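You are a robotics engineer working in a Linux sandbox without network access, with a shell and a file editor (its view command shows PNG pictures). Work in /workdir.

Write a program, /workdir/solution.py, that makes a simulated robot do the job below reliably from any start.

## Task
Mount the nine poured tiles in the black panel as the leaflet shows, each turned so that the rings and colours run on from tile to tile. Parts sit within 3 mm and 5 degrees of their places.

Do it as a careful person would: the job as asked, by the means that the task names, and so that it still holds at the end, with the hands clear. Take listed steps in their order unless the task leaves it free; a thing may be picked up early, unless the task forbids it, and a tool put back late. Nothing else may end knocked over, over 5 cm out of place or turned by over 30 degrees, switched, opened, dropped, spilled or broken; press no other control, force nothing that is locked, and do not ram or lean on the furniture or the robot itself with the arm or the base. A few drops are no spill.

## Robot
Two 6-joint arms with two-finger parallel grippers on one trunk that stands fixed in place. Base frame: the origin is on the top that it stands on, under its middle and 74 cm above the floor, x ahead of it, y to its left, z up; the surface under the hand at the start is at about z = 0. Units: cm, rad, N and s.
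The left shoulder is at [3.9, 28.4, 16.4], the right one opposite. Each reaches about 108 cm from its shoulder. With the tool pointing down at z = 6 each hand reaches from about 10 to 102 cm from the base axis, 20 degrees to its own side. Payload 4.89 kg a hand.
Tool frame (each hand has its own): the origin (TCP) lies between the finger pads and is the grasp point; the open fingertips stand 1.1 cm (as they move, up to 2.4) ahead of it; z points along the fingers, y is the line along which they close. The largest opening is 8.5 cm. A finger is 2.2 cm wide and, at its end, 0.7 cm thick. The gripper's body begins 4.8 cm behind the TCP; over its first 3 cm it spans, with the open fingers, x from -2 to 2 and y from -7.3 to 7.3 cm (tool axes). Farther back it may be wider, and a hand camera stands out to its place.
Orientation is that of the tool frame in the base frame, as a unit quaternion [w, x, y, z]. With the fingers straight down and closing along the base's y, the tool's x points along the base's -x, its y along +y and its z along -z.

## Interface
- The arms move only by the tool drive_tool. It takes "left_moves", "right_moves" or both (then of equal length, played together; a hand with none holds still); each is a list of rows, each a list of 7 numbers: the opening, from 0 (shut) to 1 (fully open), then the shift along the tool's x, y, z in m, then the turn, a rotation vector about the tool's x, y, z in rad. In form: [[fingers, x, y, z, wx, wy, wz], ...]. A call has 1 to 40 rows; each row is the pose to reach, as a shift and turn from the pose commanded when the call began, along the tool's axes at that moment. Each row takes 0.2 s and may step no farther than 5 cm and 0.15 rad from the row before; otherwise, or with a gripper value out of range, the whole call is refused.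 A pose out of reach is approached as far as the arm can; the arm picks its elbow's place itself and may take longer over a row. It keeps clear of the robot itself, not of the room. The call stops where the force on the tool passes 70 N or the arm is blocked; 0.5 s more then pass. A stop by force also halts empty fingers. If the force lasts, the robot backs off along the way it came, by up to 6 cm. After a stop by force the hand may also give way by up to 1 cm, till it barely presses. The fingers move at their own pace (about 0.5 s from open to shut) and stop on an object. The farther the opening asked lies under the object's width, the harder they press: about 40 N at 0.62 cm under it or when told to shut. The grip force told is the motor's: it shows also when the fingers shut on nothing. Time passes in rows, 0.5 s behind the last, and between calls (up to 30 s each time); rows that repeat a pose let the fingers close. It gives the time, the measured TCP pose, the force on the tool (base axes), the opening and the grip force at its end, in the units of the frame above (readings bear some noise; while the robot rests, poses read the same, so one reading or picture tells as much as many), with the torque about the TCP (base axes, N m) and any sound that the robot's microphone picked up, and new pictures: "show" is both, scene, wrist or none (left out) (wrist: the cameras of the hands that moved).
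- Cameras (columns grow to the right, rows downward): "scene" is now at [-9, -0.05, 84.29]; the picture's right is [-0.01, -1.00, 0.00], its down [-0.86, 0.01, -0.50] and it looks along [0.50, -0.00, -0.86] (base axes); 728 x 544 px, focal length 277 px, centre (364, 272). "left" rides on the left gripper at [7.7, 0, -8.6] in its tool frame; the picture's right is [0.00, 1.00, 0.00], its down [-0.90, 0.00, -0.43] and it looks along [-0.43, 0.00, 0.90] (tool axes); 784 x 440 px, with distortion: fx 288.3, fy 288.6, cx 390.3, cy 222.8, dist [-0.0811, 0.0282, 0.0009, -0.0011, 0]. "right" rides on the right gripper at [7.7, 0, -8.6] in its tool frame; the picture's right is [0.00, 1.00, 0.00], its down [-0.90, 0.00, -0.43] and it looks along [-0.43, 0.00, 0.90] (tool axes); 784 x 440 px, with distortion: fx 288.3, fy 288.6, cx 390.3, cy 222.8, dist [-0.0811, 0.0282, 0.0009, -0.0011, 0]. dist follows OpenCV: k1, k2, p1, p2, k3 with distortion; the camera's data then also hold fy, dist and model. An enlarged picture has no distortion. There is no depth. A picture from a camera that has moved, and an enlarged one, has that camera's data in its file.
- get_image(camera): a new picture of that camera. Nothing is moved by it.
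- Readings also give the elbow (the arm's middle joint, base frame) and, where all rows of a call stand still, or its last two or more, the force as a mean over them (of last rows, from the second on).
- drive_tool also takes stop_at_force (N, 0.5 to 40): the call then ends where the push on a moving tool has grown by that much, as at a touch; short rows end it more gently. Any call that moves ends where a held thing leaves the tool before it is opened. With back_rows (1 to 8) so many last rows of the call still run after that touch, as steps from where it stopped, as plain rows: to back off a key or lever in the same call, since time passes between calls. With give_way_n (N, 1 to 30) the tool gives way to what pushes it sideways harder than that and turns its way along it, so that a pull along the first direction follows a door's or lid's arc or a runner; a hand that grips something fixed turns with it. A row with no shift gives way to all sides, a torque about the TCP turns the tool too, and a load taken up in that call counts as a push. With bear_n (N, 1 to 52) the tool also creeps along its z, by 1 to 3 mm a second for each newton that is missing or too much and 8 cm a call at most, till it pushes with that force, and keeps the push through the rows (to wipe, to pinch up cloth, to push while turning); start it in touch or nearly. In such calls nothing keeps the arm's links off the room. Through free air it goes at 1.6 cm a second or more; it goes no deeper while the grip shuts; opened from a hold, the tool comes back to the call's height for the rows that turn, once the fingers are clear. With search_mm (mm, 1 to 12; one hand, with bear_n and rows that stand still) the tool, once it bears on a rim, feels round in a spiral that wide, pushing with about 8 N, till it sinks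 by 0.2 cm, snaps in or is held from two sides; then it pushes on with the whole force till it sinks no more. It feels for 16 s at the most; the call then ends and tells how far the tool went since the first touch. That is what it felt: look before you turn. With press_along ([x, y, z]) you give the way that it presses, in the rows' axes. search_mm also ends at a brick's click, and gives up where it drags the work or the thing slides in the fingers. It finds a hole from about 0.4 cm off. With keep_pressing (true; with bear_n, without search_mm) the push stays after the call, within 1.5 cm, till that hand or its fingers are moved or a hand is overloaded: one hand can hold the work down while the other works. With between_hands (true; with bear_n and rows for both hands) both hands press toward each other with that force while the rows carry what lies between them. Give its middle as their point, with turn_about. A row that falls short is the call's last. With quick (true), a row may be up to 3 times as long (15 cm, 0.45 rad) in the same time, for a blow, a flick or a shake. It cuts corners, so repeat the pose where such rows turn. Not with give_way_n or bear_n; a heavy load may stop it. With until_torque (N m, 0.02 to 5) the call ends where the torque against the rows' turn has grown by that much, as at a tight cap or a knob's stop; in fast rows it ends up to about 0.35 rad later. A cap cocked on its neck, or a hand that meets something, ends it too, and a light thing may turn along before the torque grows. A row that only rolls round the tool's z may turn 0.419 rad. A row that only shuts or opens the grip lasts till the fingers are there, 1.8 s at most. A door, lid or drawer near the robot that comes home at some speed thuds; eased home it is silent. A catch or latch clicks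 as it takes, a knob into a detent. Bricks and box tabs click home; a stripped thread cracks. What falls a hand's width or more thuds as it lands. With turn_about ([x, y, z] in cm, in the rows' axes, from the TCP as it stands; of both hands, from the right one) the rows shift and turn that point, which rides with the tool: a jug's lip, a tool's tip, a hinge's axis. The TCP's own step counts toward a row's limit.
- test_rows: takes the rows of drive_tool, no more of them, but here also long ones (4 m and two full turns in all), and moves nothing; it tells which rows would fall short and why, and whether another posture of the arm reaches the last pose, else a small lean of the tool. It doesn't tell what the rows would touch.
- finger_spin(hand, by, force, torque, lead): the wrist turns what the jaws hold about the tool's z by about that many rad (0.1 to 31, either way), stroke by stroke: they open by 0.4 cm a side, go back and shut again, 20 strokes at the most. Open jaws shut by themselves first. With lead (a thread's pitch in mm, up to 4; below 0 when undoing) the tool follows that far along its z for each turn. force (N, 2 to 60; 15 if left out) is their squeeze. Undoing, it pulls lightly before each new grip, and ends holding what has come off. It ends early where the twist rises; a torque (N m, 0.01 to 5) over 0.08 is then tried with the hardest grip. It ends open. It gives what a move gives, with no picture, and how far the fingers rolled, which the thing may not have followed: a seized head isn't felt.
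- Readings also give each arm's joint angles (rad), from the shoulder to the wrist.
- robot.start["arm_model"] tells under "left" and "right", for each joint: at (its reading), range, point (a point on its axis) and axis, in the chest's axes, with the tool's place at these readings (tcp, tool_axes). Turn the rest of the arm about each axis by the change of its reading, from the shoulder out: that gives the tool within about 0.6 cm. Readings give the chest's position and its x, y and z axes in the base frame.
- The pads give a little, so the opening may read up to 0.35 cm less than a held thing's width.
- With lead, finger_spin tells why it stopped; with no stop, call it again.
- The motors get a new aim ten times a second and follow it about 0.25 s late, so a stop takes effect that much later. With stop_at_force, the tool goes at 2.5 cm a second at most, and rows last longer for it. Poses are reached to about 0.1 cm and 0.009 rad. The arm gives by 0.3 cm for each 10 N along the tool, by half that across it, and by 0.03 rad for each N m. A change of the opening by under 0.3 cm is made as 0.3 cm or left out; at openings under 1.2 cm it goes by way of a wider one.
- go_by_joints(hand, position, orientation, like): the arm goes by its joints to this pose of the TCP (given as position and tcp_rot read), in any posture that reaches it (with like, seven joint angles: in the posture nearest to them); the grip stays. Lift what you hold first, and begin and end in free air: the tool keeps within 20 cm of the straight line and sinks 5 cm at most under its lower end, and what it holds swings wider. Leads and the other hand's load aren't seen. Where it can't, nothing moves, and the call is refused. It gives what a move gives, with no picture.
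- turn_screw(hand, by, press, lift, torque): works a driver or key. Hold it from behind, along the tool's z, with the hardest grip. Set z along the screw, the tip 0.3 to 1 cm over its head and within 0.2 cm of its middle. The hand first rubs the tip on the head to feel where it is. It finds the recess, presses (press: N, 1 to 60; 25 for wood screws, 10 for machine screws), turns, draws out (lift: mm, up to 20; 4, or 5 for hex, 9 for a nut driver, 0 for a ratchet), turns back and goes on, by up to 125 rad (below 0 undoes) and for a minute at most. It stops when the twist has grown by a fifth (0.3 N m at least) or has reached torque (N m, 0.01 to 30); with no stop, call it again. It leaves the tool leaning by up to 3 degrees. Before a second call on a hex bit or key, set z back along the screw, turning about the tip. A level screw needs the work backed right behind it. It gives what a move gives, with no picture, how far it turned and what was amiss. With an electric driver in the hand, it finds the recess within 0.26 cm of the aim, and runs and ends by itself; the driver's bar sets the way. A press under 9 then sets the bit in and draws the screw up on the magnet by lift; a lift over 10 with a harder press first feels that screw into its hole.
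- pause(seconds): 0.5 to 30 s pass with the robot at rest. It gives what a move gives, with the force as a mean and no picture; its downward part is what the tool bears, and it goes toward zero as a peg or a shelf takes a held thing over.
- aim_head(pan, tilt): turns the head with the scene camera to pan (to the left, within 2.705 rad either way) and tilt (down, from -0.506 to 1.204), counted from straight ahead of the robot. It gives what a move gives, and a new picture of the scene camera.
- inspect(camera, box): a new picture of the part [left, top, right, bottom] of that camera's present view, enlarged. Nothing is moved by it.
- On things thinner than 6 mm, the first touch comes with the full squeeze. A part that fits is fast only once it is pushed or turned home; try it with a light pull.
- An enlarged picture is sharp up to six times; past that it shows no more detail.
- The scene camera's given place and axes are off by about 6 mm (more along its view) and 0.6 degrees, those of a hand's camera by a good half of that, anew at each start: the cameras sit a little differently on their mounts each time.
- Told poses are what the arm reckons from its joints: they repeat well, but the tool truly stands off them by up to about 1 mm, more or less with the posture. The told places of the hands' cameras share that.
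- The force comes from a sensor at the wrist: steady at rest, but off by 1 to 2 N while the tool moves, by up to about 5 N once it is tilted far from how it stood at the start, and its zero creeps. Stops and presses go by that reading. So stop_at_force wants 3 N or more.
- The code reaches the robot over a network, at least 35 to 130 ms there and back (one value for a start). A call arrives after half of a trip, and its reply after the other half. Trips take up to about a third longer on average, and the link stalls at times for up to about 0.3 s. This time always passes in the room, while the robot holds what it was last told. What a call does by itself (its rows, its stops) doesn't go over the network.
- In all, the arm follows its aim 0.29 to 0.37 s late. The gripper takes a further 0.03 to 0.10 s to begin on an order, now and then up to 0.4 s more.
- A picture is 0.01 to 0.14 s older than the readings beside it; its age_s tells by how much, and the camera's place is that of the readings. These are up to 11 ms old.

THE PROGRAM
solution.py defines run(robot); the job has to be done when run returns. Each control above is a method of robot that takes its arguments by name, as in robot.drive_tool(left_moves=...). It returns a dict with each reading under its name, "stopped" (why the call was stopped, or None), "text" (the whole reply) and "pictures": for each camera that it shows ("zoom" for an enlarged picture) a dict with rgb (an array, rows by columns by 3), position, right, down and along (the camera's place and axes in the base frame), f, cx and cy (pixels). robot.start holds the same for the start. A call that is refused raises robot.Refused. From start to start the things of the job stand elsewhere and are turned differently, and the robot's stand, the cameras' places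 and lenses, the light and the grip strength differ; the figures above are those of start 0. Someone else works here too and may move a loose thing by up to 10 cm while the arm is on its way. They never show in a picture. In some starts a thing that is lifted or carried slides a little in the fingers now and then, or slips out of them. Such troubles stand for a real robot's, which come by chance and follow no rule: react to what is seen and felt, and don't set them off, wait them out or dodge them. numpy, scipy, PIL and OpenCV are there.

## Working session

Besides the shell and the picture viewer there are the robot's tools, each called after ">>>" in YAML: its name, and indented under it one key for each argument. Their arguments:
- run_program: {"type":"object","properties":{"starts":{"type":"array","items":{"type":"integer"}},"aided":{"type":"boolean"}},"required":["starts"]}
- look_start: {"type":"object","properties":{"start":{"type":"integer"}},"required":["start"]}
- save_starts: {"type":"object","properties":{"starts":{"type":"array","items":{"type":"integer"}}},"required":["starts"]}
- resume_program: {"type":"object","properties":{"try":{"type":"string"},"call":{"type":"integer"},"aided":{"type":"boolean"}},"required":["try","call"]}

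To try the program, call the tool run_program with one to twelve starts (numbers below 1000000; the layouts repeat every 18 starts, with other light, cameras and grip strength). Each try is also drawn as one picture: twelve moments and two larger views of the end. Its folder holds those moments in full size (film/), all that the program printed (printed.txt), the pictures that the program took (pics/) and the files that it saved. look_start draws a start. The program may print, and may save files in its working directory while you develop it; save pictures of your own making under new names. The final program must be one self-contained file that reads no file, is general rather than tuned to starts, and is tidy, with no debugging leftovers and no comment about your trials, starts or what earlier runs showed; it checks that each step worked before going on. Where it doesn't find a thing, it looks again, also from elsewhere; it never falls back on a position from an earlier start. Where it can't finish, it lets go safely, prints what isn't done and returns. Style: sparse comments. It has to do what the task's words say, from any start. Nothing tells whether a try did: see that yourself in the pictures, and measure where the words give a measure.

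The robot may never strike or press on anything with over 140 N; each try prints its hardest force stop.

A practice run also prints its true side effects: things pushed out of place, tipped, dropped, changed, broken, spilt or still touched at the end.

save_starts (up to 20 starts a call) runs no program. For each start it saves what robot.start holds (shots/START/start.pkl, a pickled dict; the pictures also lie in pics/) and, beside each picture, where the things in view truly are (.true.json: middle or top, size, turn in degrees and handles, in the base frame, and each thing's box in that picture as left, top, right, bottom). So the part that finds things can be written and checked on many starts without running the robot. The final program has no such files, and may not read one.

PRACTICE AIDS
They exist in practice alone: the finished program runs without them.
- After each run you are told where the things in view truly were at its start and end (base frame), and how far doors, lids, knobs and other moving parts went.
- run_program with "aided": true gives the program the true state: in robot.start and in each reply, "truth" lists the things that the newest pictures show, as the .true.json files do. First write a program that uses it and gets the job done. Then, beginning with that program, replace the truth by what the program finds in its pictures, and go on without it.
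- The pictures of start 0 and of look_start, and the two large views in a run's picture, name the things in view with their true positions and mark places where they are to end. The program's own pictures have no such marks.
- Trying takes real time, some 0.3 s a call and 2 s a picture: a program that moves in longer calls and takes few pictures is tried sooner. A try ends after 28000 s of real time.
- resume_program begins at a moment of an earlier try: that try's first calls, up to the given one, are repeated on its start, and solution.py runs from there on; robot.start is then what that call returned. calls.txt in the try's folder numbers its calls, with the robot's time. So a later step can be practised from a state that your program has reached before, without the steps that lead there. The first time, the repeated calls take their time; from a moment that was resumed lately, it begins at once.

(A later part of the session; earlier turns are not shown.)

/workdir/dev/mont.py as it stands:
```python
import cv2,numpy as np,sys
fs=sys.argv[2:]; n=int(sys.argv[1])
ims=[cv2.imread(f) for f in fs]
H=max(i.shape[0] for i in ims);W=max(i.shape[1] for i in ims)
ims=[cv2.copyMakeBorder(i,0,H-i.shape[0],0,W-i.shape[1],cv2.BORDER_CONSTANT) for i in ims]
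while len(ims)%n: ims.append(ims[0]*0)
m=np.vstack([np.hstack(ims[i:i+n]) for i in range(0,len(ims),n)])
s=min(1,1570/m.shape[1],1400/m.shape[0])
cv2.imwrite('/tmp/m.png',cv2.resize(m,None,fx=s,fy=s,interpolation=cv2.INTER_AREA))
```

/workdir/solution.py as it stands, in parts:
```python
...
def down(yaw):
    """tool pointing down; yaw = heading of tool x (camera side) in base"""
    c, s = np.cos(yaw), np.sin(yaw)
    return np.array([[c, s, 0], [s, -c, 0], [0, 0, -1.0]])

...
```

View /tmp/m.png

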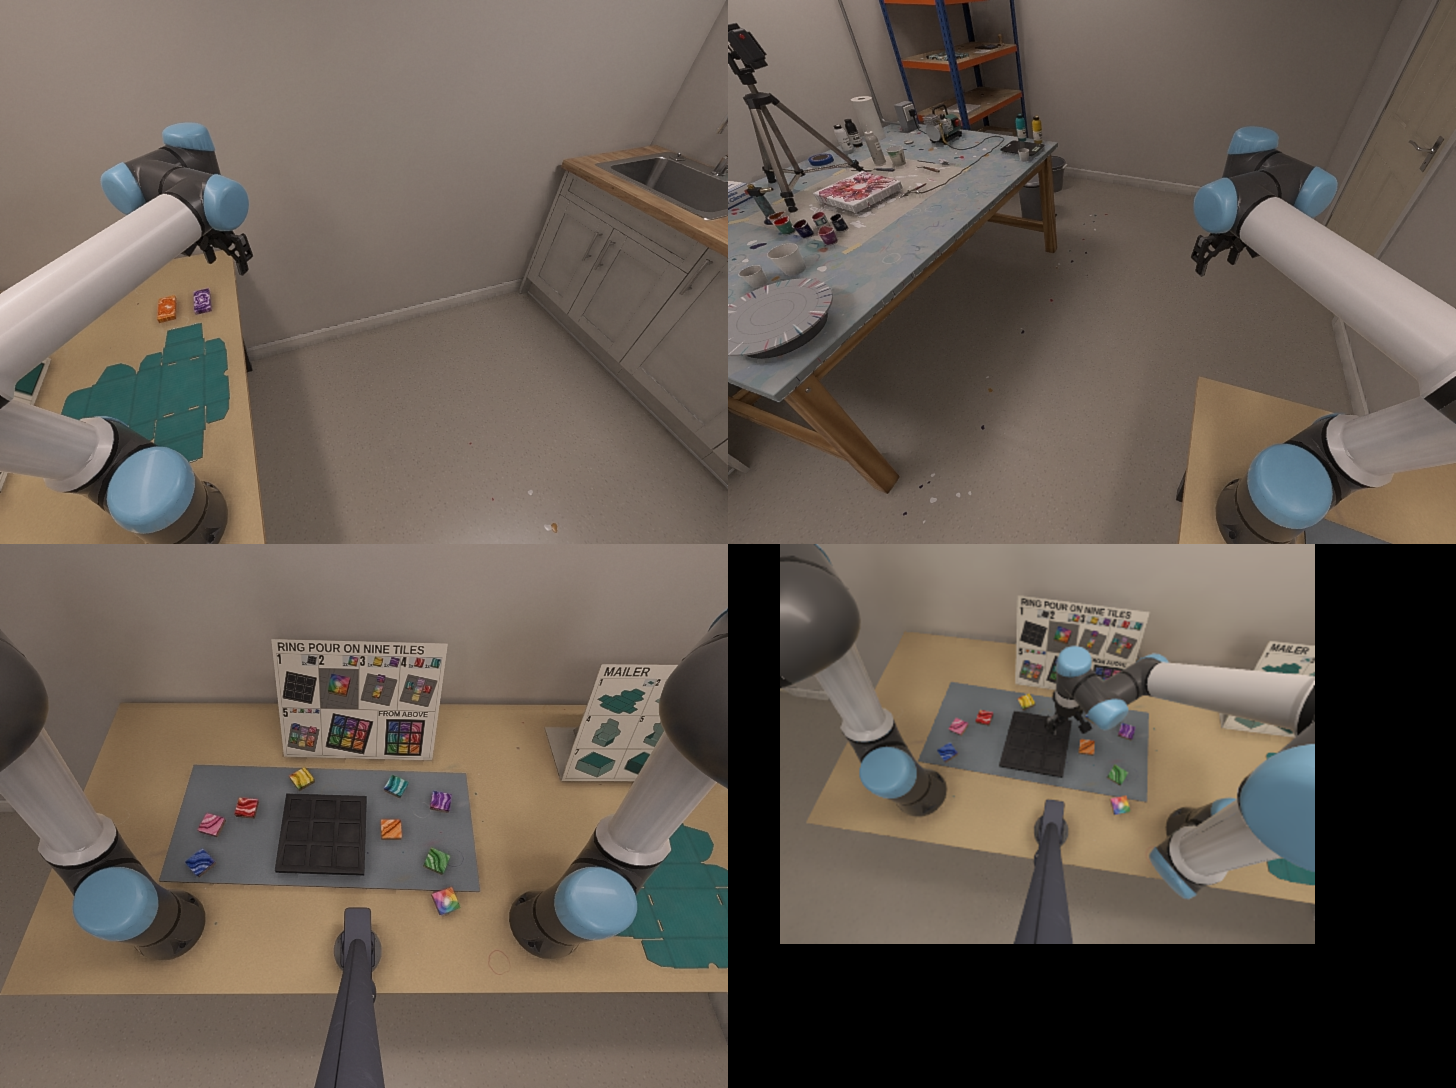

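```bash
cd /workdir/dev; cat > p0_geo.py <<'EOF'
"""Mount nine poured tiles in the black panel, as the leaflet shows. Lengths are in cm."""
import itertools

import cv2
import numpy as np
from scipy.optimize import least_squares
from scipy.spatial.transform import Rotation

TILE, TILE_HEIGHT, PAINT = 5.0, 1.5, 0.6
PANEL, PANEL_HEIGHT, PANEL_TOP = 21.2, 1.7, 2.3
PITCH, POCKET, POCKET_DEPTH, CHAMFER = 6.3, 5.1, 0.5, 0.1
BOARD_TOP = 0.6
SHEET_WIDTH, SHEET_LENGTH, SHEET_LEAN = 42.0, 29.3, np.radians(25)
# The leaflet's view from above: its middle on the sheet, and its side.
PLAN_MIDDLE, PLAN_SIDE = (12.9, 5.6), 9.5

# Row and column in the view from above, in the order of the leaflet's steps.
CELLS = {"centre": (1, 1), "yellow": (2, 1), "purple": (0, 1), "red": (1, 2), "teal": (1, 0),
         "orange": (2, 2), "green": (2, 0), "pink": (0, 2), "blue": (0, 0)}

FULL_OPENING = 8.5
GRIP_DEPTH = 0.75
TRAVEL_Z = 8.0


# ---------------------------------------------------------------- geometry

def frame(position=(0, 0, 0), turn=(0, 0, 0)):
    T = np.eye(4)
    T[:3, :3] = Rotation.from_rotvec(turn).as_matrix()
    T[:3, 3] = position
    return T


def level(x, y, z, yaw=0.0):
    return frame((x, y, z), (0, 0, yaw))


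DOWN = frame(turn=(np.pi, 0, 0))
inv = np.linalg.inv


def apply(T, points):
    return np.asarray(points, float) @ T[:3, :3].T + T[:3, 3]


def nudged(T, step):
    """T shifted by step[:3] and turned about its origin by step[3:], along the base's axes."""
    out = frame(turn=step[3:]) @ T
    out[:3, 3] = T[:3, 3] + step[:3]
    return out


def raised(T, height):
    return level(0, 0, height) @ T


def yaw_of(T):
    return np.arctan2(T[1, 0], T[0, 0])


def tilt_of(T):
    return np.arccos(min(1.0, abs(T[2, 2])))


def wrap(angle, period=2 * np.pi):
    return (angle + period / 2) % period - period / 2


def turn_between(A, B):
    return Rotation.from_matrix(A[:3, :3].T @ B[:3, :3]).as_rotvec()


def distance(A, B):
    return np.linalg.norm(A[:3, 3] - B[:3, 3])


def square(side):
    return side / 2 * np.array([[-1, 1, 0], [1, 1, 0], [1, -1, 0], [-1, -1, 0.0]])


def interpolate(start, poses, step, turn):
    out = []
    for goal in poses:
        rotation = turn_between(start, goal)
        count = int(max(1, np.ceil(distance(start, goal) / step), np.ceil(np.linalg.norm(rotation) / turn)))
        for share in np.arange(1, count + 1) / count:
            T = start @ frame(turn=share * rotation)
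            T[:3, 3] += share * (goal[:3, 3] - start[:3, 3])
            out.append(T)
        start = goal
    return out


class Box:
    def __init__(self, pose, low, high):
        self.pose, self.into = pose, inv(pose)
        self.low, self.high = np.minimum(low, high), np.maximum(low, high)

    def gap(self, points):
        local = apply(self.into, points)
        out = np.maximum(self.low - local, local - self.high)
        return np.linalg.norm(np.maximum(out, 0), axis=-1) + np.minimum(out.max(axis=-1), 0)

    def hides(self, eye, points):
        start = apply(self.into, eye)
        ray = apply(self.into, points) - start + 1e-9
        a, b = (self.low - start) / ray, (self.high - start) / ray
        enter, leave = np.minimum(a, b).max(axis=-1), np.maximum(a, b).min(axis=-1)
        return (enter < leave) & (enter < 1) & (leave > 0)

    def grown(self, margin):
        return Box(self.pose, self.low - margin, self.high + margin)

    def surface(self, spacing):
        axes = [np.linspace(a, b, int((b - a) / spacing) + 2) for a, b in zip(self.low, self.high)]
        grid = np.stack(np.meshgrid(*axes), axis=-1).reshape(-1, 3)
        return apply(self.pose, grid[((grid == self.low) | (grid == self.high)).any(axis=1)])


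def tile_box(T):
    return Box(T, (-TILE / 2, -TILE / 2, -TILE_HEIGHT), (TILE / 2, TILE / 2, 0))


def panel_box(T):
    return Box(T, (-PANEL / 2, -PANEL / 2, -PANEL_HEIGHT), (PANEL / 2, PANEL / 2, 0))


def sheet_frame(foot):
    return foot @ frame(turn=(np.pi / 2 - SHEET_LEAN, 0, 0))


def leaflet_box(foot):
    return Box(sheet_frame(foot), (-SHEET_WIDTH / 2, 0, -18), (SHEET_WIDTH / 2, SHEET_LENGTH, 0))


def seat(panel, name):
    row, column = CELLS[name]
    return panel @ level((column - 1) * PITCH, (1 - row) * PITCH, TILE_HEIGHT - POCKET_DEPTH)


def tips_ahead(opening):
    return np.interp(opening, (0, 5.0, 5.6, 6.5, 8.5), (2.41, 2.09, 1.97, 1.75, 1.09))


def finger_boxes(tool, opening):
    """Pads and their backs."""
    inner, tip = opening / 2, tips_ahead(opening)
    return [Box(tool, (-width, side * (inner + near), tip - 3.8), (width, side * (inner + far), tip - back))
            for side in (-1, 1) for width, near, far, back in ((1.1, 0, 0.72, 0), (0.9, 0.72, 1.45, 0.62))]


def palm_boxes(tool, opening):
    """Knuckles and palm."""
    inner, tip = opening / 2, tips_ahead(opening)
    return [Box(tool, (-2, -4.4, -8.8), (2, 4.4, -4.8))] + [
        Box(tool, (-2, side * inner, -8.8), (2, side * 7.3, tip - 3.6)) for side in (-1, 1)]


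def hand_points(opening):
    """Points on the whole hand with its camera and wrist, in the tool's frame."""
    tool = np.eye(4)
    bulk = palm_boxes(tool, opening) + [Box(tool, (-5.8, -4.5, -31), (4.5, 4.5, -8.4)),
                                        Box(tool, (4.5, -2, -13), (9.8, 2, -8.4))]
    return np.vstack([box.surface(0.35) for box in finger_boxes(tool, opening)] + [box.surface(2.5) for box in bulk])


def clearance(points, poses, boxes):
    cloud = np.vstack([apply(T, points) for T in poses])
    return min(box.gap(cloud).min() for box in boxes)


EOF
cat > p2_arm.py <<'EOF'
# ---------------------------------------------------------------- arms

class Trouble(Exception):
    """A step did not work out."""


class Arm:
    ROLL_LIMIT = 2.98
    PARK_HEADING, PARK_RADIUS, PARK_Z = np.radians(150), 48.0, 37.0

    def __init__(self, robot, name):
        self.robot, self.name, self.reading = robot, name, robot.start
        self.side = 1 if name == "left" else -1
        model = robot.start["arm_model"][name]
        self.base = np.array(model["point"][0][:2])
        self.offset = abs(np.dot(np.subtract(model["tcp"][:2], self.base), model["axis"][1][:2]))
        self.opening = FULL_OPENING
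        self.mount_error = None
        self.parked = False

    @property
    def pose(self):
        w, x, y, z = self.reading[self.name + "_tcp_rot"]
        return frame(self.reading[self.name + "_position"], Rotation.from_quat((x, y, z, w)).as_rotvec())

    @property
    def width(self):
        return self.reading[self.name + "_grip_width"]

    def radius(self, point):
        return np.linalg.norm(point[:2] - self.base)

    def heading(self, point):
        dx, dy = point[:2] - self.base
        return np.arctan2(dy, dx) + self.side * np.arcsin(min(1.0, self.offset / self.radius(point)))

    def roll(self, T):
        """The last joint's angle, for a tool that points down."""
        return wrap(yaw_of(T) - self.heading(T[:3, 3]) - np.pi)

    def rolled(self, point, roll):
        return level(*point, self.heading(point) + np.pi + roll) @ DOWN

    def may_reach(self, T):
        return 24 < self.radius(T[:3, 3]) < 90 and abs(self.roll(T)) < self.ROLL_LIMIT

    def sweep(self, start, goal):
        """A straight line that turns the wrist the way round that its joint allows."""
        a, b = self.roll(start), self.roll(goal)
        shares = np.linspace(0, 1, int(max(abs(b - a) / 0.5, distance(start, goal) / 10)) + 2)[1:]
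        return [self.rolled(start[:3, 3] + s * (goal[:3, 3] - start[:3, 3]), a + s * (b - a)) for s in shares]

    def rows(self, poses):
        start = self.pose
        grip = float(self.opening / FULL_OPENING)
        return [[grip, *(apply(inv(start), T[:3, 3]) / 100).tolist(), *turn_between(start, T).tolist()]
                for T in poses]

    def can_follow(self, poses):
        try:
            reply = self.robot.test_rows(**{self.name + "_moves": self.rows(poses)})
        except self.robot.Refused:
            return False
        return "fall short" not in reply["text"]

    def move(self, poses, step=4.0, **options):
        """Returns why the move was stopped, if it was."""
        poses = interpolate(self.pose, poses, step, 0.135)
        for part in np.array_split(poses, (len(poses) + 37) // 38):
            rows = self.rows(part)
            self.reading = self.robot.drive_tool(**{self.name + "_moves": rows + rows[-1:]}, **options)
            if self.reading["stopped"]:
                break
        return self.reading["stopped"]

    def go(self, poses, step=4.0):
        stopped = self.move(poses, step)
        if stopped or distance(self.pose, poses[-1]) > 1.0:
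            raise Trouble(f"the {self.name} arm did not arrive: {stopped}")

    def set_fingers(self, opening):
        self.opening = opening
        self.move([self.pose] * 2)

    def swung(self, heading):
        return level(*self.base, self.PARK_Z, heading) @ level(
            self.PARK_RADIUS, -self.side * self.offset, 0, np.pi) @ DOWN

    def arc(self):
        return [self.swung(h) for h in np.linspace(0, self.side * self.PARK_HEADING, 31)]

    def park(self):
        """Swings the arm back, which bares the table round its foot."""
        if not self.parked:
            above = raised(self.pose, self.PARK_Z - self.pose[2, 3])
            self.go([above] + self.sweep(above, self.swung(0)) + self.arc()[1:], step=4.6)
            self.parked = True

    def unpark(self, goal):
        above = self.rolled(np.array([*goal[:2], self.PARK_Z]), 0)
        self.parked = False
        self.go(self.arc()[::-1] + self.sweep(self.swung(0), above) + [self.rolled(goal, 0)], step=4.6)


EOF
cat > ex5.py <<'EOF'
import pickle
def run(robot):
    log = []
    arms = {h: Arm(robot, h) for h in ('left', 'right')}
    truth = {}
    def shot(cam, box, tag, arm=None):
        r = robot.inspect(camera=cam, box=[int(v) for v in box])
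        for t in r['truth']: truth[t['name'].split()[0]] = t
        log.append(dict(tag=tag, cam=cam, pic=r['pictures']['zoom'], truth=dict(truth), tool=arm and arm.pose, opening=arm and arm.width))
    for a in arms.values(): a.park()
    r = robot.aim_head(pan=0, tilt=1.0); p = r['pictures']['scene']
    def box_of(X):
        d = np.array(X, float) - p['position']; z = d @ p['along']
        uv = np.stack([p['cx'] + p['f'] * (d @ p['right']) / z, p['cy'] + p['f'] * (d @ p['down']) / z], -1)
        return [*np.maximum(uv.min(0), 0), *np.minimum(uv.max(0), (728, 544))]
    shot('scene', box_of([(x, y, 0) for x in (-3, 62) for y in (-52, 52)]), 'survey')
    lx, ly, _ = truth['leaflet']['centre']
    shot('scene', box_of([(lx - 7.2, ly - 13 + y, 5 + z) for y in (-7, 7) for z in (-7, 7)]), 'plan')
    shot('scene', box_of([(lx - 9.65 + z * .5, ly + y, z) for y in (-24, 24) for z in (-2, 29)]), 'sheet')
    c = np.array(truth['mounting']['centre'])
    a = arms['right']
    a.unpark(np.array([c[0], c[1], 17]))
    for roll, side in ((-2.2, 5), (-0.75, -5), (0.75, 5), (2.2, -5)):
        T = a.rolled(np.array([c[0], c[1], 17]), roll) @ level(-2.6, side, 0)
        a.go(a.sweep(a.pose, T)); shot(a.name, [60, 0, 724, 375], 'calib', a)
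    a.opening = 6.0
    for n in ('white', 'yellow', 'purple', 'red', 'teal', 'orange', 'green', 'pink', 'blue'):
        t = truth[n]; res = ''
        best = None
        for k in range(4):
            T = level(*t['centre'][:2], TRAVEL_Z, np.radians(t['yaw'] + 90 * k)) @ DOWN
            ok = a.may_reach(T) and a.can_follow(a.sweep(a.pose, T) + [raised(T, -5)])
            res += '#' if ok else '.'
            if ok and (best is None or T[0, 0] < best[0, 0]): best = T
        print(n, t['centre'], res)
        if best is not None and (t['centre'][0] < 40 or best[0, 0] < -0.5):
            hub = a.rolled(np.array([c[0] - 3, c[1], TRAVEL_Z]), a.roll(a.pose)); hub2 = a.rolled(hub[:3, 3], a.roll(best))
            way = a.sweep(a.pose, hub) + a.sweep(hub, hub2) + a.sweep(hub2, best)
            if a.can_follow(way):
                a.go(way); shot(a.name, [150, 40, 630, 400], n, a)
            else: print('  no way')
    pickle.dump(log, open('log.pkl', 'wb'))
EOF
cat p0_geo.py p2_arm.py ex5.py > ../solution.py
```

```text
(no output)
```

>>> run_program:
  starts: [26,30,33]
  aided: true

```text
start 26: the program crashed; ended at 21 s after 5 calls; force stops 0; side effects: none; picture: runs/008_start26/film.png
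truly, at the start (base frame, cm): mounting panel middle [32.1, 14.0, 1.5], turned -90.0 degrees; blue poured tile middle [20.6, 40.4, 1.4], turned 18.0 degrees; purple poured tile middle [29.1, -19.6, 1.4], turned 8.0 degrees; pink poured tile middle [30.0, 38.3, 1.4], turned -80.0 degrees; teal poured tile middle [47.7, 1.5, 1.4], turned 67.0 degrees; white poured tile middle [12.7, 27.2, 0.8], turned -6.0 degrees; red poured tile middle [46.5, 31.5, 1.4], turned 137.0 degrees; green poured tile middle [15.9, 4.8, 1.1], turned -48.0 degrees; yellow poured tile middle [33.6, 31.0, 1.4], turned 93.0 degrees; orange poured tile middle [33.6, -3.0, 1.4], turned -88.0 degrees; leaflet middle [62.8, 14.0, 13.3], turned -90.0 degrees; tile work board middle [35.3, 14.0, 0.3], turned -90.0 degrees
truly, at the end (base frame, cm): mounting panel middle [32.1, 14.0, 1.5], turned -90.0 degrees; blue poured tile middle [20.6, 40.4, 1.4], turned 18.0 degrees; purple poured tile middle [29.1, -19.6, 1.4], turned 8.0 degrees; pink poured tile middle [30.0, 38.3, 1.4], turned -80.0 degrees; teal poured tile middle [47.7, 1.5, 1.4], turned 67.0 degrees; white poured tile middle [12.7, 27.2, 0.8], turned -6.0 degrees; red poured tile middle [46.5, 31.5, 1.4], turned 137.0 degrees; green poured tile middle [15.9, 4.8, 1.1], turned -48.0 degrees; yellow poured tile middle [33.6, 31.0, 1.4], turned 93.0 degrees; orange poured tile middle [33.6, -3.0, 1.4], turned -88.0 degrees
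Traceback (most recent call last):
  File "solution.py", line 293, in run
    lx, ly, _ = truth['leaflet']['centre']
                ~~~~~^^^^^^^^^^^
KeyError: 'leaflet'

start 30: the program crashed; ended at 18 s after 4 calls; force stops 0; side effects: none; picture: runs/008_start30/film.png
truly, at the start (base frame, cm): mounting panel middle [28.1, 8.7, 1.5], turned -92.0 degrees; purple poured tile middle [37.1, -21.7, 1.4], turned 168.0 degrees; pink poured tile middle [30.2, 37.0, 1.4], turned 164.0 degrees; teal poured tile middle [41.8, -10.1, 1.4], turned 61.0 degrees; white poured tile middle [11.0, -20.2, 1.1], turned 19.0 degrees; red poured tile middle [35.2, 28.9, 1.4], turned 174.0 degrees; green poured tile middle [20.6, -19.0, 1.4], turned 64.0 degrees; yellow poured tile middle [44.1, 15.3, 1.4], turned 35.0 degrees; orange poured tile middle [29.0, -8.3, 1.4], turned -90.0 degrees; leaflet middle [61.3, -0.1, 13.3], turned -92.0 degrees; tile work board middle [31.4, 8.6, 0.3], turned -92.0 degrees
truly, at the end (base frame, cm): mounting panel middle [28.1, 8.7, 1.5], turned -92.0 degrees; blue poured tile middle [20.2, 37.8, 1.4], turned -134.0 degrees; purple poured tile middle [37.1, -21.7, 1.4], turned 168.0 degrees; pink poured tile middle [30.2, 37.0, 1.4], turned 164.0 degrees; teal poured tile middle [41.8, -10.1, 1.4], turned 61.0 degrees; white poured tile middle [11.0, -20.2, 1.1], turned 19.0 degrees; red poured tile middle [35.2, 28.9, 1.4], turned 174.0 degrees; green poured tile middle [20.6, -19.0, 1.4], turned 64.0 degrees; yellow poured tile middle [44.1, 15.3, 1.4], turned 35.0 degrees; orange poured tile middle [29.0, -8.3, 1.4], turned -90.0 degrees
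Traceback (most recent call last):
  File "solution.py", line 293, in run
    lx, ly, _ = truth['leaflet']['centre']
                ~~~~~^^^^^^^^^^^
KeyError: 'leaflet'

start 33: the program crashed; ended at 21 s after 6 calls; force stops 0; side effects: none; picture: runs/008_start33/film.png
truly, at the start (base frame, cm): mounting panel middle [32.2, 15.5, 1.5], turned 91.0 degrees; purple poured tile middle [33.6, -12.4, 1.4], turned -132.0 degrees; pink poured tile middle [42.9, 43.0, 1.4], turned 144.0 degrees; teal poured tile middle [43.8, -1.9, 1.4], turned 70.0 degrees; white poured tile middle [13.4, 16.6, 1.1], turned 56.0 degrees; red poured tile middle [41.7, 33.1, 1.4], turned -128.0 degrees; green poured tile middle [21.2, -10.1, 1.4], turned -92.0 degrees; yellow poured tile middle [31.3, 32.5, 1.4], turned -164.0 degrees; orange poured tile middle [26.7, -0.7, 1.4], turned -141.0 degrees; leaflet middle [62.8, 14.0, 13.3], turned -90.0 degrees; tile work board middle [33.2, 17.7, 0.3], turned -87.0 degrees
truly, at the end (base frame, cm): mounting panel middle [32.2, 15.5, 1.5], turned 91.0 degrees; blue poured tile middle [20.6, 39.6, 1.4], turned -54.0 degrees; purple poured tile middle [33.6, -12.4, 1.4], turned -132.0 degrees; pink poured tile middle [42.9, 43.0, 1.4], turned 144.0 degrees; teal poured tile middle [43.8, -1.9, 1.4], turned 70.0 degrees; white poured tile middle [13.4, 16.6, 1.1], turned 56.0 degrees; red poured tile middle [41.7, 33.1, 1.4], turned -128.0 degrees; green poured tile middle [21.2, -10.1, 1.4], turned -92.0 degrees; yellow poured tile middle [31.3, 32.5, 1.4], turned -164.0 degrees; orange poured tile middle [26.7, -0.7, 1.4], turned -141.0 degrees
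Traceback (most recent call last):
  File "solution.py", line 293, in run
    lx, ly, _ = truth['leaflet']['centre']
                ~~~~~^^^^^^^^^^^
KeyError: 'leaflet'
```

```bash
cd /workdir/dev; sed -i "s/^    truth = {}/    truth = {t['name'].split()[0]: t for t in robot.start['truth']}/" ex5.py; cat p0_geo.py p2_arm.py ex5.py > ../solution.py; python3 mont.py 2 ../runs/008_start26/pics/*zoom.png ../runs/008_start33/pics/*zoom.png
```

```text
(no output)
```

>>> run_program:
  starts: [26,30,33,19,22]
  aided: true

```text
start 26: the program ran to its end; ended at 98 s after 76 calls; force stops 0; side effects: none; picture: runs/009_start26/film.png
truly, at the start (base frame, cm): mounting panel middle [32.1, 14.0, 1.5], turned -90.0 degrees; blue poured tile middle [20.6, 40.4, 1.4], turned 18.0 degrees; purple poured tile middle [29.1, -19.6, 1.4], turned 8.0 degrees; pink poured tile middle [30.0, 38.3, 1.4], turned -80.0 degrees; teal poured tile middle [47.7, 1.5, 1.4], turned 67.0 degrees; white poured tile middle [12.7, 27.2, 0.8], turned -6.0 degrees; red poured tile middle [46.5, 31.5, 1.4], turned 137.0 degrees; green poured tile middle [15.9, 4.8, 1.1], turned -48.0 degrees; yellow poured tile middle [33.6, 31.0, 1.4], turned 93.0 degrees; orange poured tile middle [33.6, -3.0, 1.4], turned -88.0 degrees; leaflet middle [62.8, 14.0, 13.3], turned -90.0 degrees; tile work board middle [35.3, 14.0, 0.3], turned -90.0 degrees
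truly, at the end (base frame, cm): mounting panel middle [32.1, 14.0, 1.5], turned -90.0 degrees; blue poured tile middle [20.6, 40.4, 1.4], turned 18.0 degrees; pink poured tile middle [30.0, 38.3, 1.4], turned -80.0 degrees; teal poured tile middle [47.7, 1.5, 1.4], turned 67.0 degrees; white poured tile middle [12.7, 27.2, 0.8], turned -6.0 degrees; red poured tile middle [46.5, 31.5, 1.4], turned 137.0 degrees; green poured tile middle [15.9, 4.8, 1.1], turned -48.0 degrees; yellow poured tile middle [33.6, 31.0, 1.4], turned 93.0 degrees; orange poured tile middle [33.6, -3.0, 1.4], turned -88.0 degrees; tile work board middle [35.3, 14.0, 0.3], turned -90.0 degrees; leaflet middle [62.8, 14.0, 13.3], turned -90.0 degrees
truly, parts that move: teal mailer left lid wing turns from 90 (shut) to 0 (open) degrees: 0 at the start, 0 to 0 on the way, 0 at the end
white [12.7, 27.2, 0.8] ...#
yellow [33.6, 31.0, 1.4] ####
purple [29.1, -19.6, 1.4] .###
red [46.5, 31.5, 1.4] ###.
teal [47.7, 1.5, 1.4] ###.
orange [33.6, -3.0, 1.4] #.##
green [15.9, 4.8, 1.1] #.##
pink [30.0, 38.3, 1.4] ####
blue [20.6, 40.4, 1.4] ....

start 30: the program ran to its end; ended at 93 s after 73 calls; force stops 0; side effects: none; picture: runs/009_start30/film.png
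truly, at the start (base frame, cm): mounting panel middle [28.1, 8.7, 1.5], turned -92.0 degrees; purple poured tile middle [37.1, -21.7, 1.4], turned 168.0 degrees; pink poured tile middle [30.2, 37.0, 1.4], turned 164.0 degrees; teal poured tile middle [41.8, -10.1, 1.4], turned 61.0 degrees; white poured tile middle [11.0, -20.2, 1.1], turned 19.0 degrees; red poured tile middle [35.2, 28.9, 1.4], turned 174.0 degrees; green poured tile middle [20.6, -19.0, 1.4], turned 64.0 degrees; yellow poured tile middle [44.1, 15.3, 1.4], turned 35.0 degrees; orange poured tile middle [29.0, -8.3, 1.4], turned -90.0 degrees; leaflet middle [61.3, -0.1, 13.3], turned -92.0 degrees; tile work board middle [31.4, 8.6, 0.3], turned -92.0 degrees
truly, at the end (base frame, cm): mounting panel middle [28.1, 8.7, 1.5], turned -92.0 degrees; blue poured tile middle [20.2, 37.8, 1.4], turned -134.0 degrees; pink poured tile middle [30.2, 37.0, 1.4], turned 164.0 degrees; red poured tile middle [35.2, 28.9, 1.4], turned 174.0 degrees; yellow poured tile middle [44.1, 15.3, 1.4], turned 35.0 degrees; orange poured tile middle [29.0, -8.3, 1.4], turned -90.0 degrees; tile work board middle [31.4, 8.6, 0.3], turned -92.0 degrees
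truly, parts that move: teal mailer tuck flap turns from 90 (shut) to 0 (open) degrees: -0 at the start, -0 to -0 on the way, -0 at the end; teal mailer left lid wing turns from 90 (shut) to 0 (open) degrees: 0 at the start, 0 to 0 on the way, 0 at the end; teal mailer left inner wall turns from 90 (shut) to 0 (open) degrees: 0 at the start, 0 to 0 on the way, 0 at the end
white [11.0, -20.2, 1.1] ....
yellow [44.1, 15.3, 1.4] #.##
purple [37.1, -21.7, 1.4] ####
red [35.2, 28.9, 1.4] ##.#
teal [41.8, -10.1, 1.4] ####
orange [29.0, -8.3, 1.4] #.##
green [20.6, -19.0, 1.4] ####
pink [30.2, 37.0, 1.4] ##.#
blue [20.2, 37.8, 1.4] .#..

start 33: the program ran to its end; ended at 97 s after 72 calls; force stops 0; side effects: none; picture: runs/009_start33/film.png
truly, at the start (base frame, cm): mounting panel middle [32.2, 15.5, 1.5], turned 91.0 degrees; purple poured tile middle [33.6, -12.4, 1.4], turned -132.0 degrees; pink poured tile middle [42.9, 43.0, 1.4], turned 144.0 degrees; teal poured tile middle [43.8, -1.9, 1.4], turned 70.0 degrees; white poured tile middle [13.4, 16.6, 1.1], turned 56.0 degrees; red poured tile middle [41.7, 33.1, 1.4], turned -128.0 degrees; green poured tile middle [21.2, -10.1, 1.4], turned -92.0 degrees; yellow poured tile middle [31.3, 32.5, 1.4], turned -164.0 degrees; orange poured tile middle [26.7, -0.7, 1.4], turned -141.0 degrees; leaflet middle [62.8, 14.0, 13.3], turned -90.0 degrees; tile work board middle [33.2, 17.7, 0.3], turned -87.0 degrees
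truly, at the end (base frame, cm): mounting panel middle [32.2, 15.5, 1.5], turned 91.0 degrees; blue poured tile middle [20.6, 39.6, 1.4], turned -54.0 degrees; pink poured tile middle [42.9, 43.0, 1.4], turned 144.0 degrees; white poured tile middle [13.4, 16.6, 1.1], turned 56.0 degrees; red poured tile middle [41.7, 33.1, 1.4], turned -128.0 degrees; yellow poured tile middle [31.3, 32.5, 1.4], turned -164.0 degrees; orange poured tile middle [26.7, -0.7, 1.4], turned -141.0 degrees; tile work board middle [33.2, 17.7, 0.3], turned -87.0 degrees
white [13.4, 16.6, 1.1] #.##
yellow [31.3, 32.5, 1.4] ####
purple [33.6, -12.4, 1.4] ####
red [41.7, 33.1, 1.4] #..#
teal [43.8, -1.9, 1.4] ###.
orange [26.7, -0.7, 1.4] ##.#
green [21.2, -10.1, 1.4] ####
pink [42.9, 43.0, 1.4] ....
blue [20.6, 39.6, 1.4] #...

start 19: the program ran to its end; ended at 92 s after 67 calls; force stops 0; side effects: none; picture: runs/009_start19/film.png
truly, at the start (base frame, cm): mounting panel middle [27.1, -6.0, 1.5], turned -90.0 degrees; blue poured tile middle [11.5, 1.5, 1.1], turned -28.0 degrees; purple poured tile middle [32.8, -39.3, 1.4], turned -15.0 degrees; pink poured tile middle [26.5, 23.9, 1.4], turned -10.0 degrees; teal poured tile middle [41.5, -27.0, 1.4], turned 40.0 degrees; white poured tile middle [1.9, -16.3, 0.8], turned -11.0 degrees; red poured tile middle [42.2, 11.4, 1.4], turned 155.0 degrees; green poured tile middle [19.4, -24.4, 1.4], turned -65.0 degrees; yellow poured tile middle [28.6, 11.0, 1.4], turned 93.0 degrees; orange poured tile middle [27.8, -24.4, 1.4], turned 8.0 degrees; leaflet middle [57.8, -6.0, 13.3], turned -90.0 degrees; tile work board middle [30.3, -6.0, 0.3], turned -90.0 degrees
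truly, at the end (base frame, cm): mounting panel middle [27.1, -6.0, 1.5], turned -90.0 degrees; blue poured tile middle [11.5, 1.5, 1.1], turned -28.0 degrees; pink poured tile middle [26.5, 23.9, 1.4], turned -10.0 degrees; teal poured tile middle [41.5, -27.0, 1.4], turned 40.0 degrees; white poured tile middle [1.9, -16.3, 0.8], turned -11.0 degrees; red poured tile middle [42.2, 11.4, 1.4], turned 155.0 degrees; green poured tile middle [19.4, -24.4, 1.4], turned -65.0 degrees; yellow poured tile middle [28.6, 11.0, 1.4], turned 93.0 degrees; orange poured tile middle [27.8, -24.4, 1.4], turned 8.0 degrees; tile work board middle [30.3, -6.0, 0.3], turned -90.0 degrees
truly, parts that move: teal mailer left front ear turns from 90 (shut) to 0 (open) degrees: -0 at the start, -0 to -0 on the way, -0 at the end; teal mailer left lid wing turns from 90 (shut) to 0 (open) degrees: 0 at the start, 0 to 0 on the way, 0 at the end
white [1.9, -16.3, 0.8] #.##
  no way
yellow [28.6, 11.0, 1.4] .###
purple [32.8, -39.3, 1.4] .###
red [42.2, 11.4, 1.4] ####
teal [41.5, -27.0, 1.4] ####
orange [27.8, -24.4, 1.4] .###
green [19.4, -24.4, 1.4] ....
pink [26.5, 23.9, 1.4] ####
blue [11.5, 1.5, 1.1] #.##

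start 22: the program ran to its end; ended at 91 s after 69 calls; force stops 0; side effects: none; picture: runs/009_start22/film.png
truly, at the start (base frame, cm): mounting panel middle [35.1, -1.8, 1.5], turned -9.0 degrees; blue poured tile middle [11.4, 11.2, 0.8], turned -26.0 degrees; purple poured tile middle [33.3, -30.8, 1.4], turned -93.0 degrees; pink poured tile middle [37.0, 30.2, 1.4], turned 72.0 degrees; teal poured tile middle [40.3, -21.3, 1.4], turned 169.0 degrees; white poured tile middle [15.0, -15.5, 1.1], turned 157.0 degrees; red poured tile middle [41.1, 18.6, 1.4], turned 139.0 degrees; green poured tile middle [17.9, -30.3, 1.4], turned -2.0 degrees; yellow poured tile middle [33.0, 17.8, 1.4], turned 84.0 degrees; orange poured tile middle [32.4, -18.4, 1.4], turned -86.0 degrees; leaflet middle [63.1, -0.9, 13.3], turned -89.0 degrees; tile work board middle [33.7, -1.3, 0.3], turned -88.0 degrees
truly, at the end (base frame, cm): mounting panel middle [35.1, -1.8, 1.5], turned -9.0 degrees; blue poured tile middle [11.4, 11.2, 0.8], turned -26.0 degrees; pink poured tile middle [37.0, 30.2, 1.4], turned 72.0 degrees; teal poured tile middle [40.3, -21.3, 1.4], turned 169.0 degrees; white poured tile middle [15.0, -15.5, 1.1], turned 157.0 degrees; red poured tile middle [41.1, 18.6, 1.4], turned 139.0 degrees; green poured tile middle [17.9, -30.3, 1.4], turned -2.0 degrees; yellow poured tile middle [33.0, 17.8, 1.4], turned 84.0 degrees; orange poured tile middle [32.4, -18.4, 1.4], turned -86.0 degrees; tile work board middle [33.7, -1.3, 0.3], turned -88.0 degrees
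truly, parts that move: teal mailer tuck flap turns from 90 (shut) to 0 (open) degrees: -0 at the start, -0 to -0 on the way, -0 at the end
white [15.0, -15.5, 1.1] .##.
yellow [33.0, 17.8, 1.4] ####
purple [33.3, -30.8, 1.4] #.##
red [41.1, 18.6, 1.4] ###.
teal [40.3, -21.3, 1.4] ##.#
orange [32.4, -18.4, 1.4] #.##
green [17.9, -30.3, 1.4] ....
pink [37.0, 30.2, 1.4] ####
blue [11.4, 11.2, 0.8] #.##
```

```bash
cd /workdir/dev; cat > ex6.py <<'EOF'
def run(robot):
    arms = {h: Arm(robot, h) for h in ('left', 'right')}
    L, a = arms['left'], arms['right']
    L.park(); a.go(a.sweep(a.pose, a.rolled(np.array([44, -25, 37.]), 0)))
    a.go([a.rolled(np.array([30, 10, 8.]), 0)])
    for hd in (150, 160, 168):
        L.go([L.swung(np.radians(hd))]); print('park', hd, L.reading['left_joint angles'], L.reading['left_position'])
        for x, y, yaw in ((20.6, 40.4, 18), (20.2, 37.8, -134), (20.6, 39.6, -54), (12.7, 27.2, -6), (16, 30.2, 4), (23.1, 37.9, -168), (15, 27.3, 143), (17.9, 30.3, 2)):
            out = []
            for k in range(4):
                res = ''
                for lean in (0, 0.2, -0.2):
                    T = level(x, y, TRAVEL_Z, np.radians(yaw + 90 * k)) @ DOWN
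                    G = raised(T, -4.7) @ frame(turn=(0, lean, 0))
                    t = robot.test_rows(right_moves=a.rows(a.sweep(a.pose, T)[:-1] + [raised(G, 4.7), G]))['text']
                    res += '#' if 'every row' in t else 'o' if 'other arm' in t else 'b' if 'body' in t else 'j'
                    if hd == 168 and x == 20.6 and y == 40.4 and k == 0: print(t)
                out.append('%4d:%s' % (np.degrees(wrap(np.radians(yaw + 90 * k))), res))
            print((x, y), *out)
EOF
cat p0_geo.py p2_arm.py ex6.py > ../solution.py
```

```text
(no output)
```

>>> run_program:
  starts: [8]
  aided: true

```text
start 8: the program ran to its end; ended at 40 s after 294 calls; force stops 0; side effects: none; picture: runs/010_start8/film.png
truly, at the start (base frame, cm): mounting panel middle [32.1, 14.0, 1.5], turned -90.0 degrees; purple poured tile middle [29.1, -19.6, 1.4], turned 8.0 degrees; pink poured tile middle [30.0, 38.3, 1.4], turned -80.0 degrees; teal poured tile middle [47.7, 1.5, 1.4], turned 67.0 degrees; white poured tile middle [12.7, 27.2, 0.8], turned -6.0 degrees; red poured tile middle [46.5, 31.5, 1.4], turned 137.0 degrees; green poured tile middle [15.9, 4.8, 1.1], turned -48.0 degrees; yellow poured tile middle [33.6, 31.0, 1.4], turned 93.0 degrees; orange poured tile middle [33.6, -3.0, 1.4], turned -88.0 degrees; leaflet middle [62.8, 14.0, 13.3], turned -90.0 degrees; tile work board middle [35.3, 14.0, 0.3], turned -90.0 degrees
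truly, at the end (base frame, cm): mounting panel middle [32.1, 14.0, 1.5], turned -90.0 degrees; blue poured tile middle [20.6, 40.4, 1.4], turned 18.0 degrees; purple poured tile middle [29.1, -19.6, 1.4], turned 8.0 degrees; pink poured tile middle [30.0, 38.3, 1.4], turned -80.0 degrees; teal poured tile middle [47.7, 1.5, 1.4], turned 67.0 degrees; white poured tile middle [12.7, 27.2, 0.8], turned -6.0 degrees; red poured tile middle [46.5, 31.5, 1.4], turned 137.0 degrees; green poured tile middle [15.9, 4.8, 1.1], turned -48.0 degrees; yellow poured tile middle [33.6, 31.0, 1.4], turned 93.0 degrees; orange poured tile middle [33.6, -3.0, 1.4], turned -88.0 degrees; tile work board middle [35.3, 14.0, 0.3], turned -90.0 degrees; leaflet middle [62.8, 14.0, 13.3], turned -90.0 degrees
park 150 [-2.616, -0.026, 0.0, 1.538, 1.511, 1.569, -0.002] [-28.84, 77.69, 36.95]
(20.6, 40.4)   18:#o#  108:ooo -162:ooo  -72:oob
(20.2, 37.8) -134:obo  -44:#o#   45:oob  136:ooo
(20.6, 39.6)  -54:bo#   36:bo#  126:ooo -144:b#o
(12.7, 27.2)   -6:bbb   84:##o  173:bbb  -95:###
(16, 30.2)    4:#b#   94:o#o -176:##b  -86:###
(23.1, 37.9) -168:##o  -78:###   11:###  102:###
(15, 27.3)  143:##o -126:#b#  -36:###   52:jjo
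(17.9, 30.3)    2:###   91:### -178:###  -87:###
park 160 [-2.789, -0.026, 0.0, 1.536, 1.508, 1.576, 0.009] [-34.46, 70.99, 37.07]
(20.6, 40.4)   18:#o#  108:obo -162:ooo  -72:oob
(20.2, 37.8) -134:obo  -44:#o#   45:oob  136:ooo
(20.6, 39.6)  -54:bb#   36:bo#  126:ooo -144:b#o
(12.7, 27.2)   -6:bbb   84:##o  173:bbb  -95:###
(16, 30.2)    4:#b#   94:##o -176:##b  -86:###
(23.1, 37.9) -168:##o  -78:###   11:###  102:###
(15, 27.3)  143:##o -126:#b#  -36:###   52:jjo
(17.9, 30.3)    2:###   91:### -178:###  -87:###
park 168 [-2.936, -0.03, 0.0, 1.543, 1.517, 1.566, -0.009] [-38.19, 65.03, 37.02]
every row is in reach
right hand would fall short: row 5, 6 (row 5: the arm would meet the other arm; short by 0.9 cm and 0.07 rad; no clear posture reaches the last pose from here; it does with the tool turned by [0.244, 0.087, 0.052] rad about the base axes)
every row is in reach
(20.6, 40.4)   18:#o#  108:bbo -162:ooo  -72:oob
(20.2, 37.8) -134:obo  -44:#o#   45:bob  136:ooo
(20.6, 39.6)  -54:bb#   36:bo#  126:o#o -144:b#o
(12.7, 27.2)   -6:bbb   84:##o  173:bbb  -95:###
(16, 30.2)    4:#b#   94:##o -176:##b  -86:###
(23.1, 37.9) -168:##o  -78:###   11:###  102:###
(15, 27.3)  143:##o -126:#b#  -36:###   52:jjo
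(17.9, 30.3)    2:###   91:### -178:###  -87:###
```

```bash
cd /workdir; python3 dev/mont.py 3 $(ls runs/009_start26/pics/*zoom.png | head -3) $(ls runs/009_start22/pics/*zoom.png | head -3)
```

```text
(no output)
```

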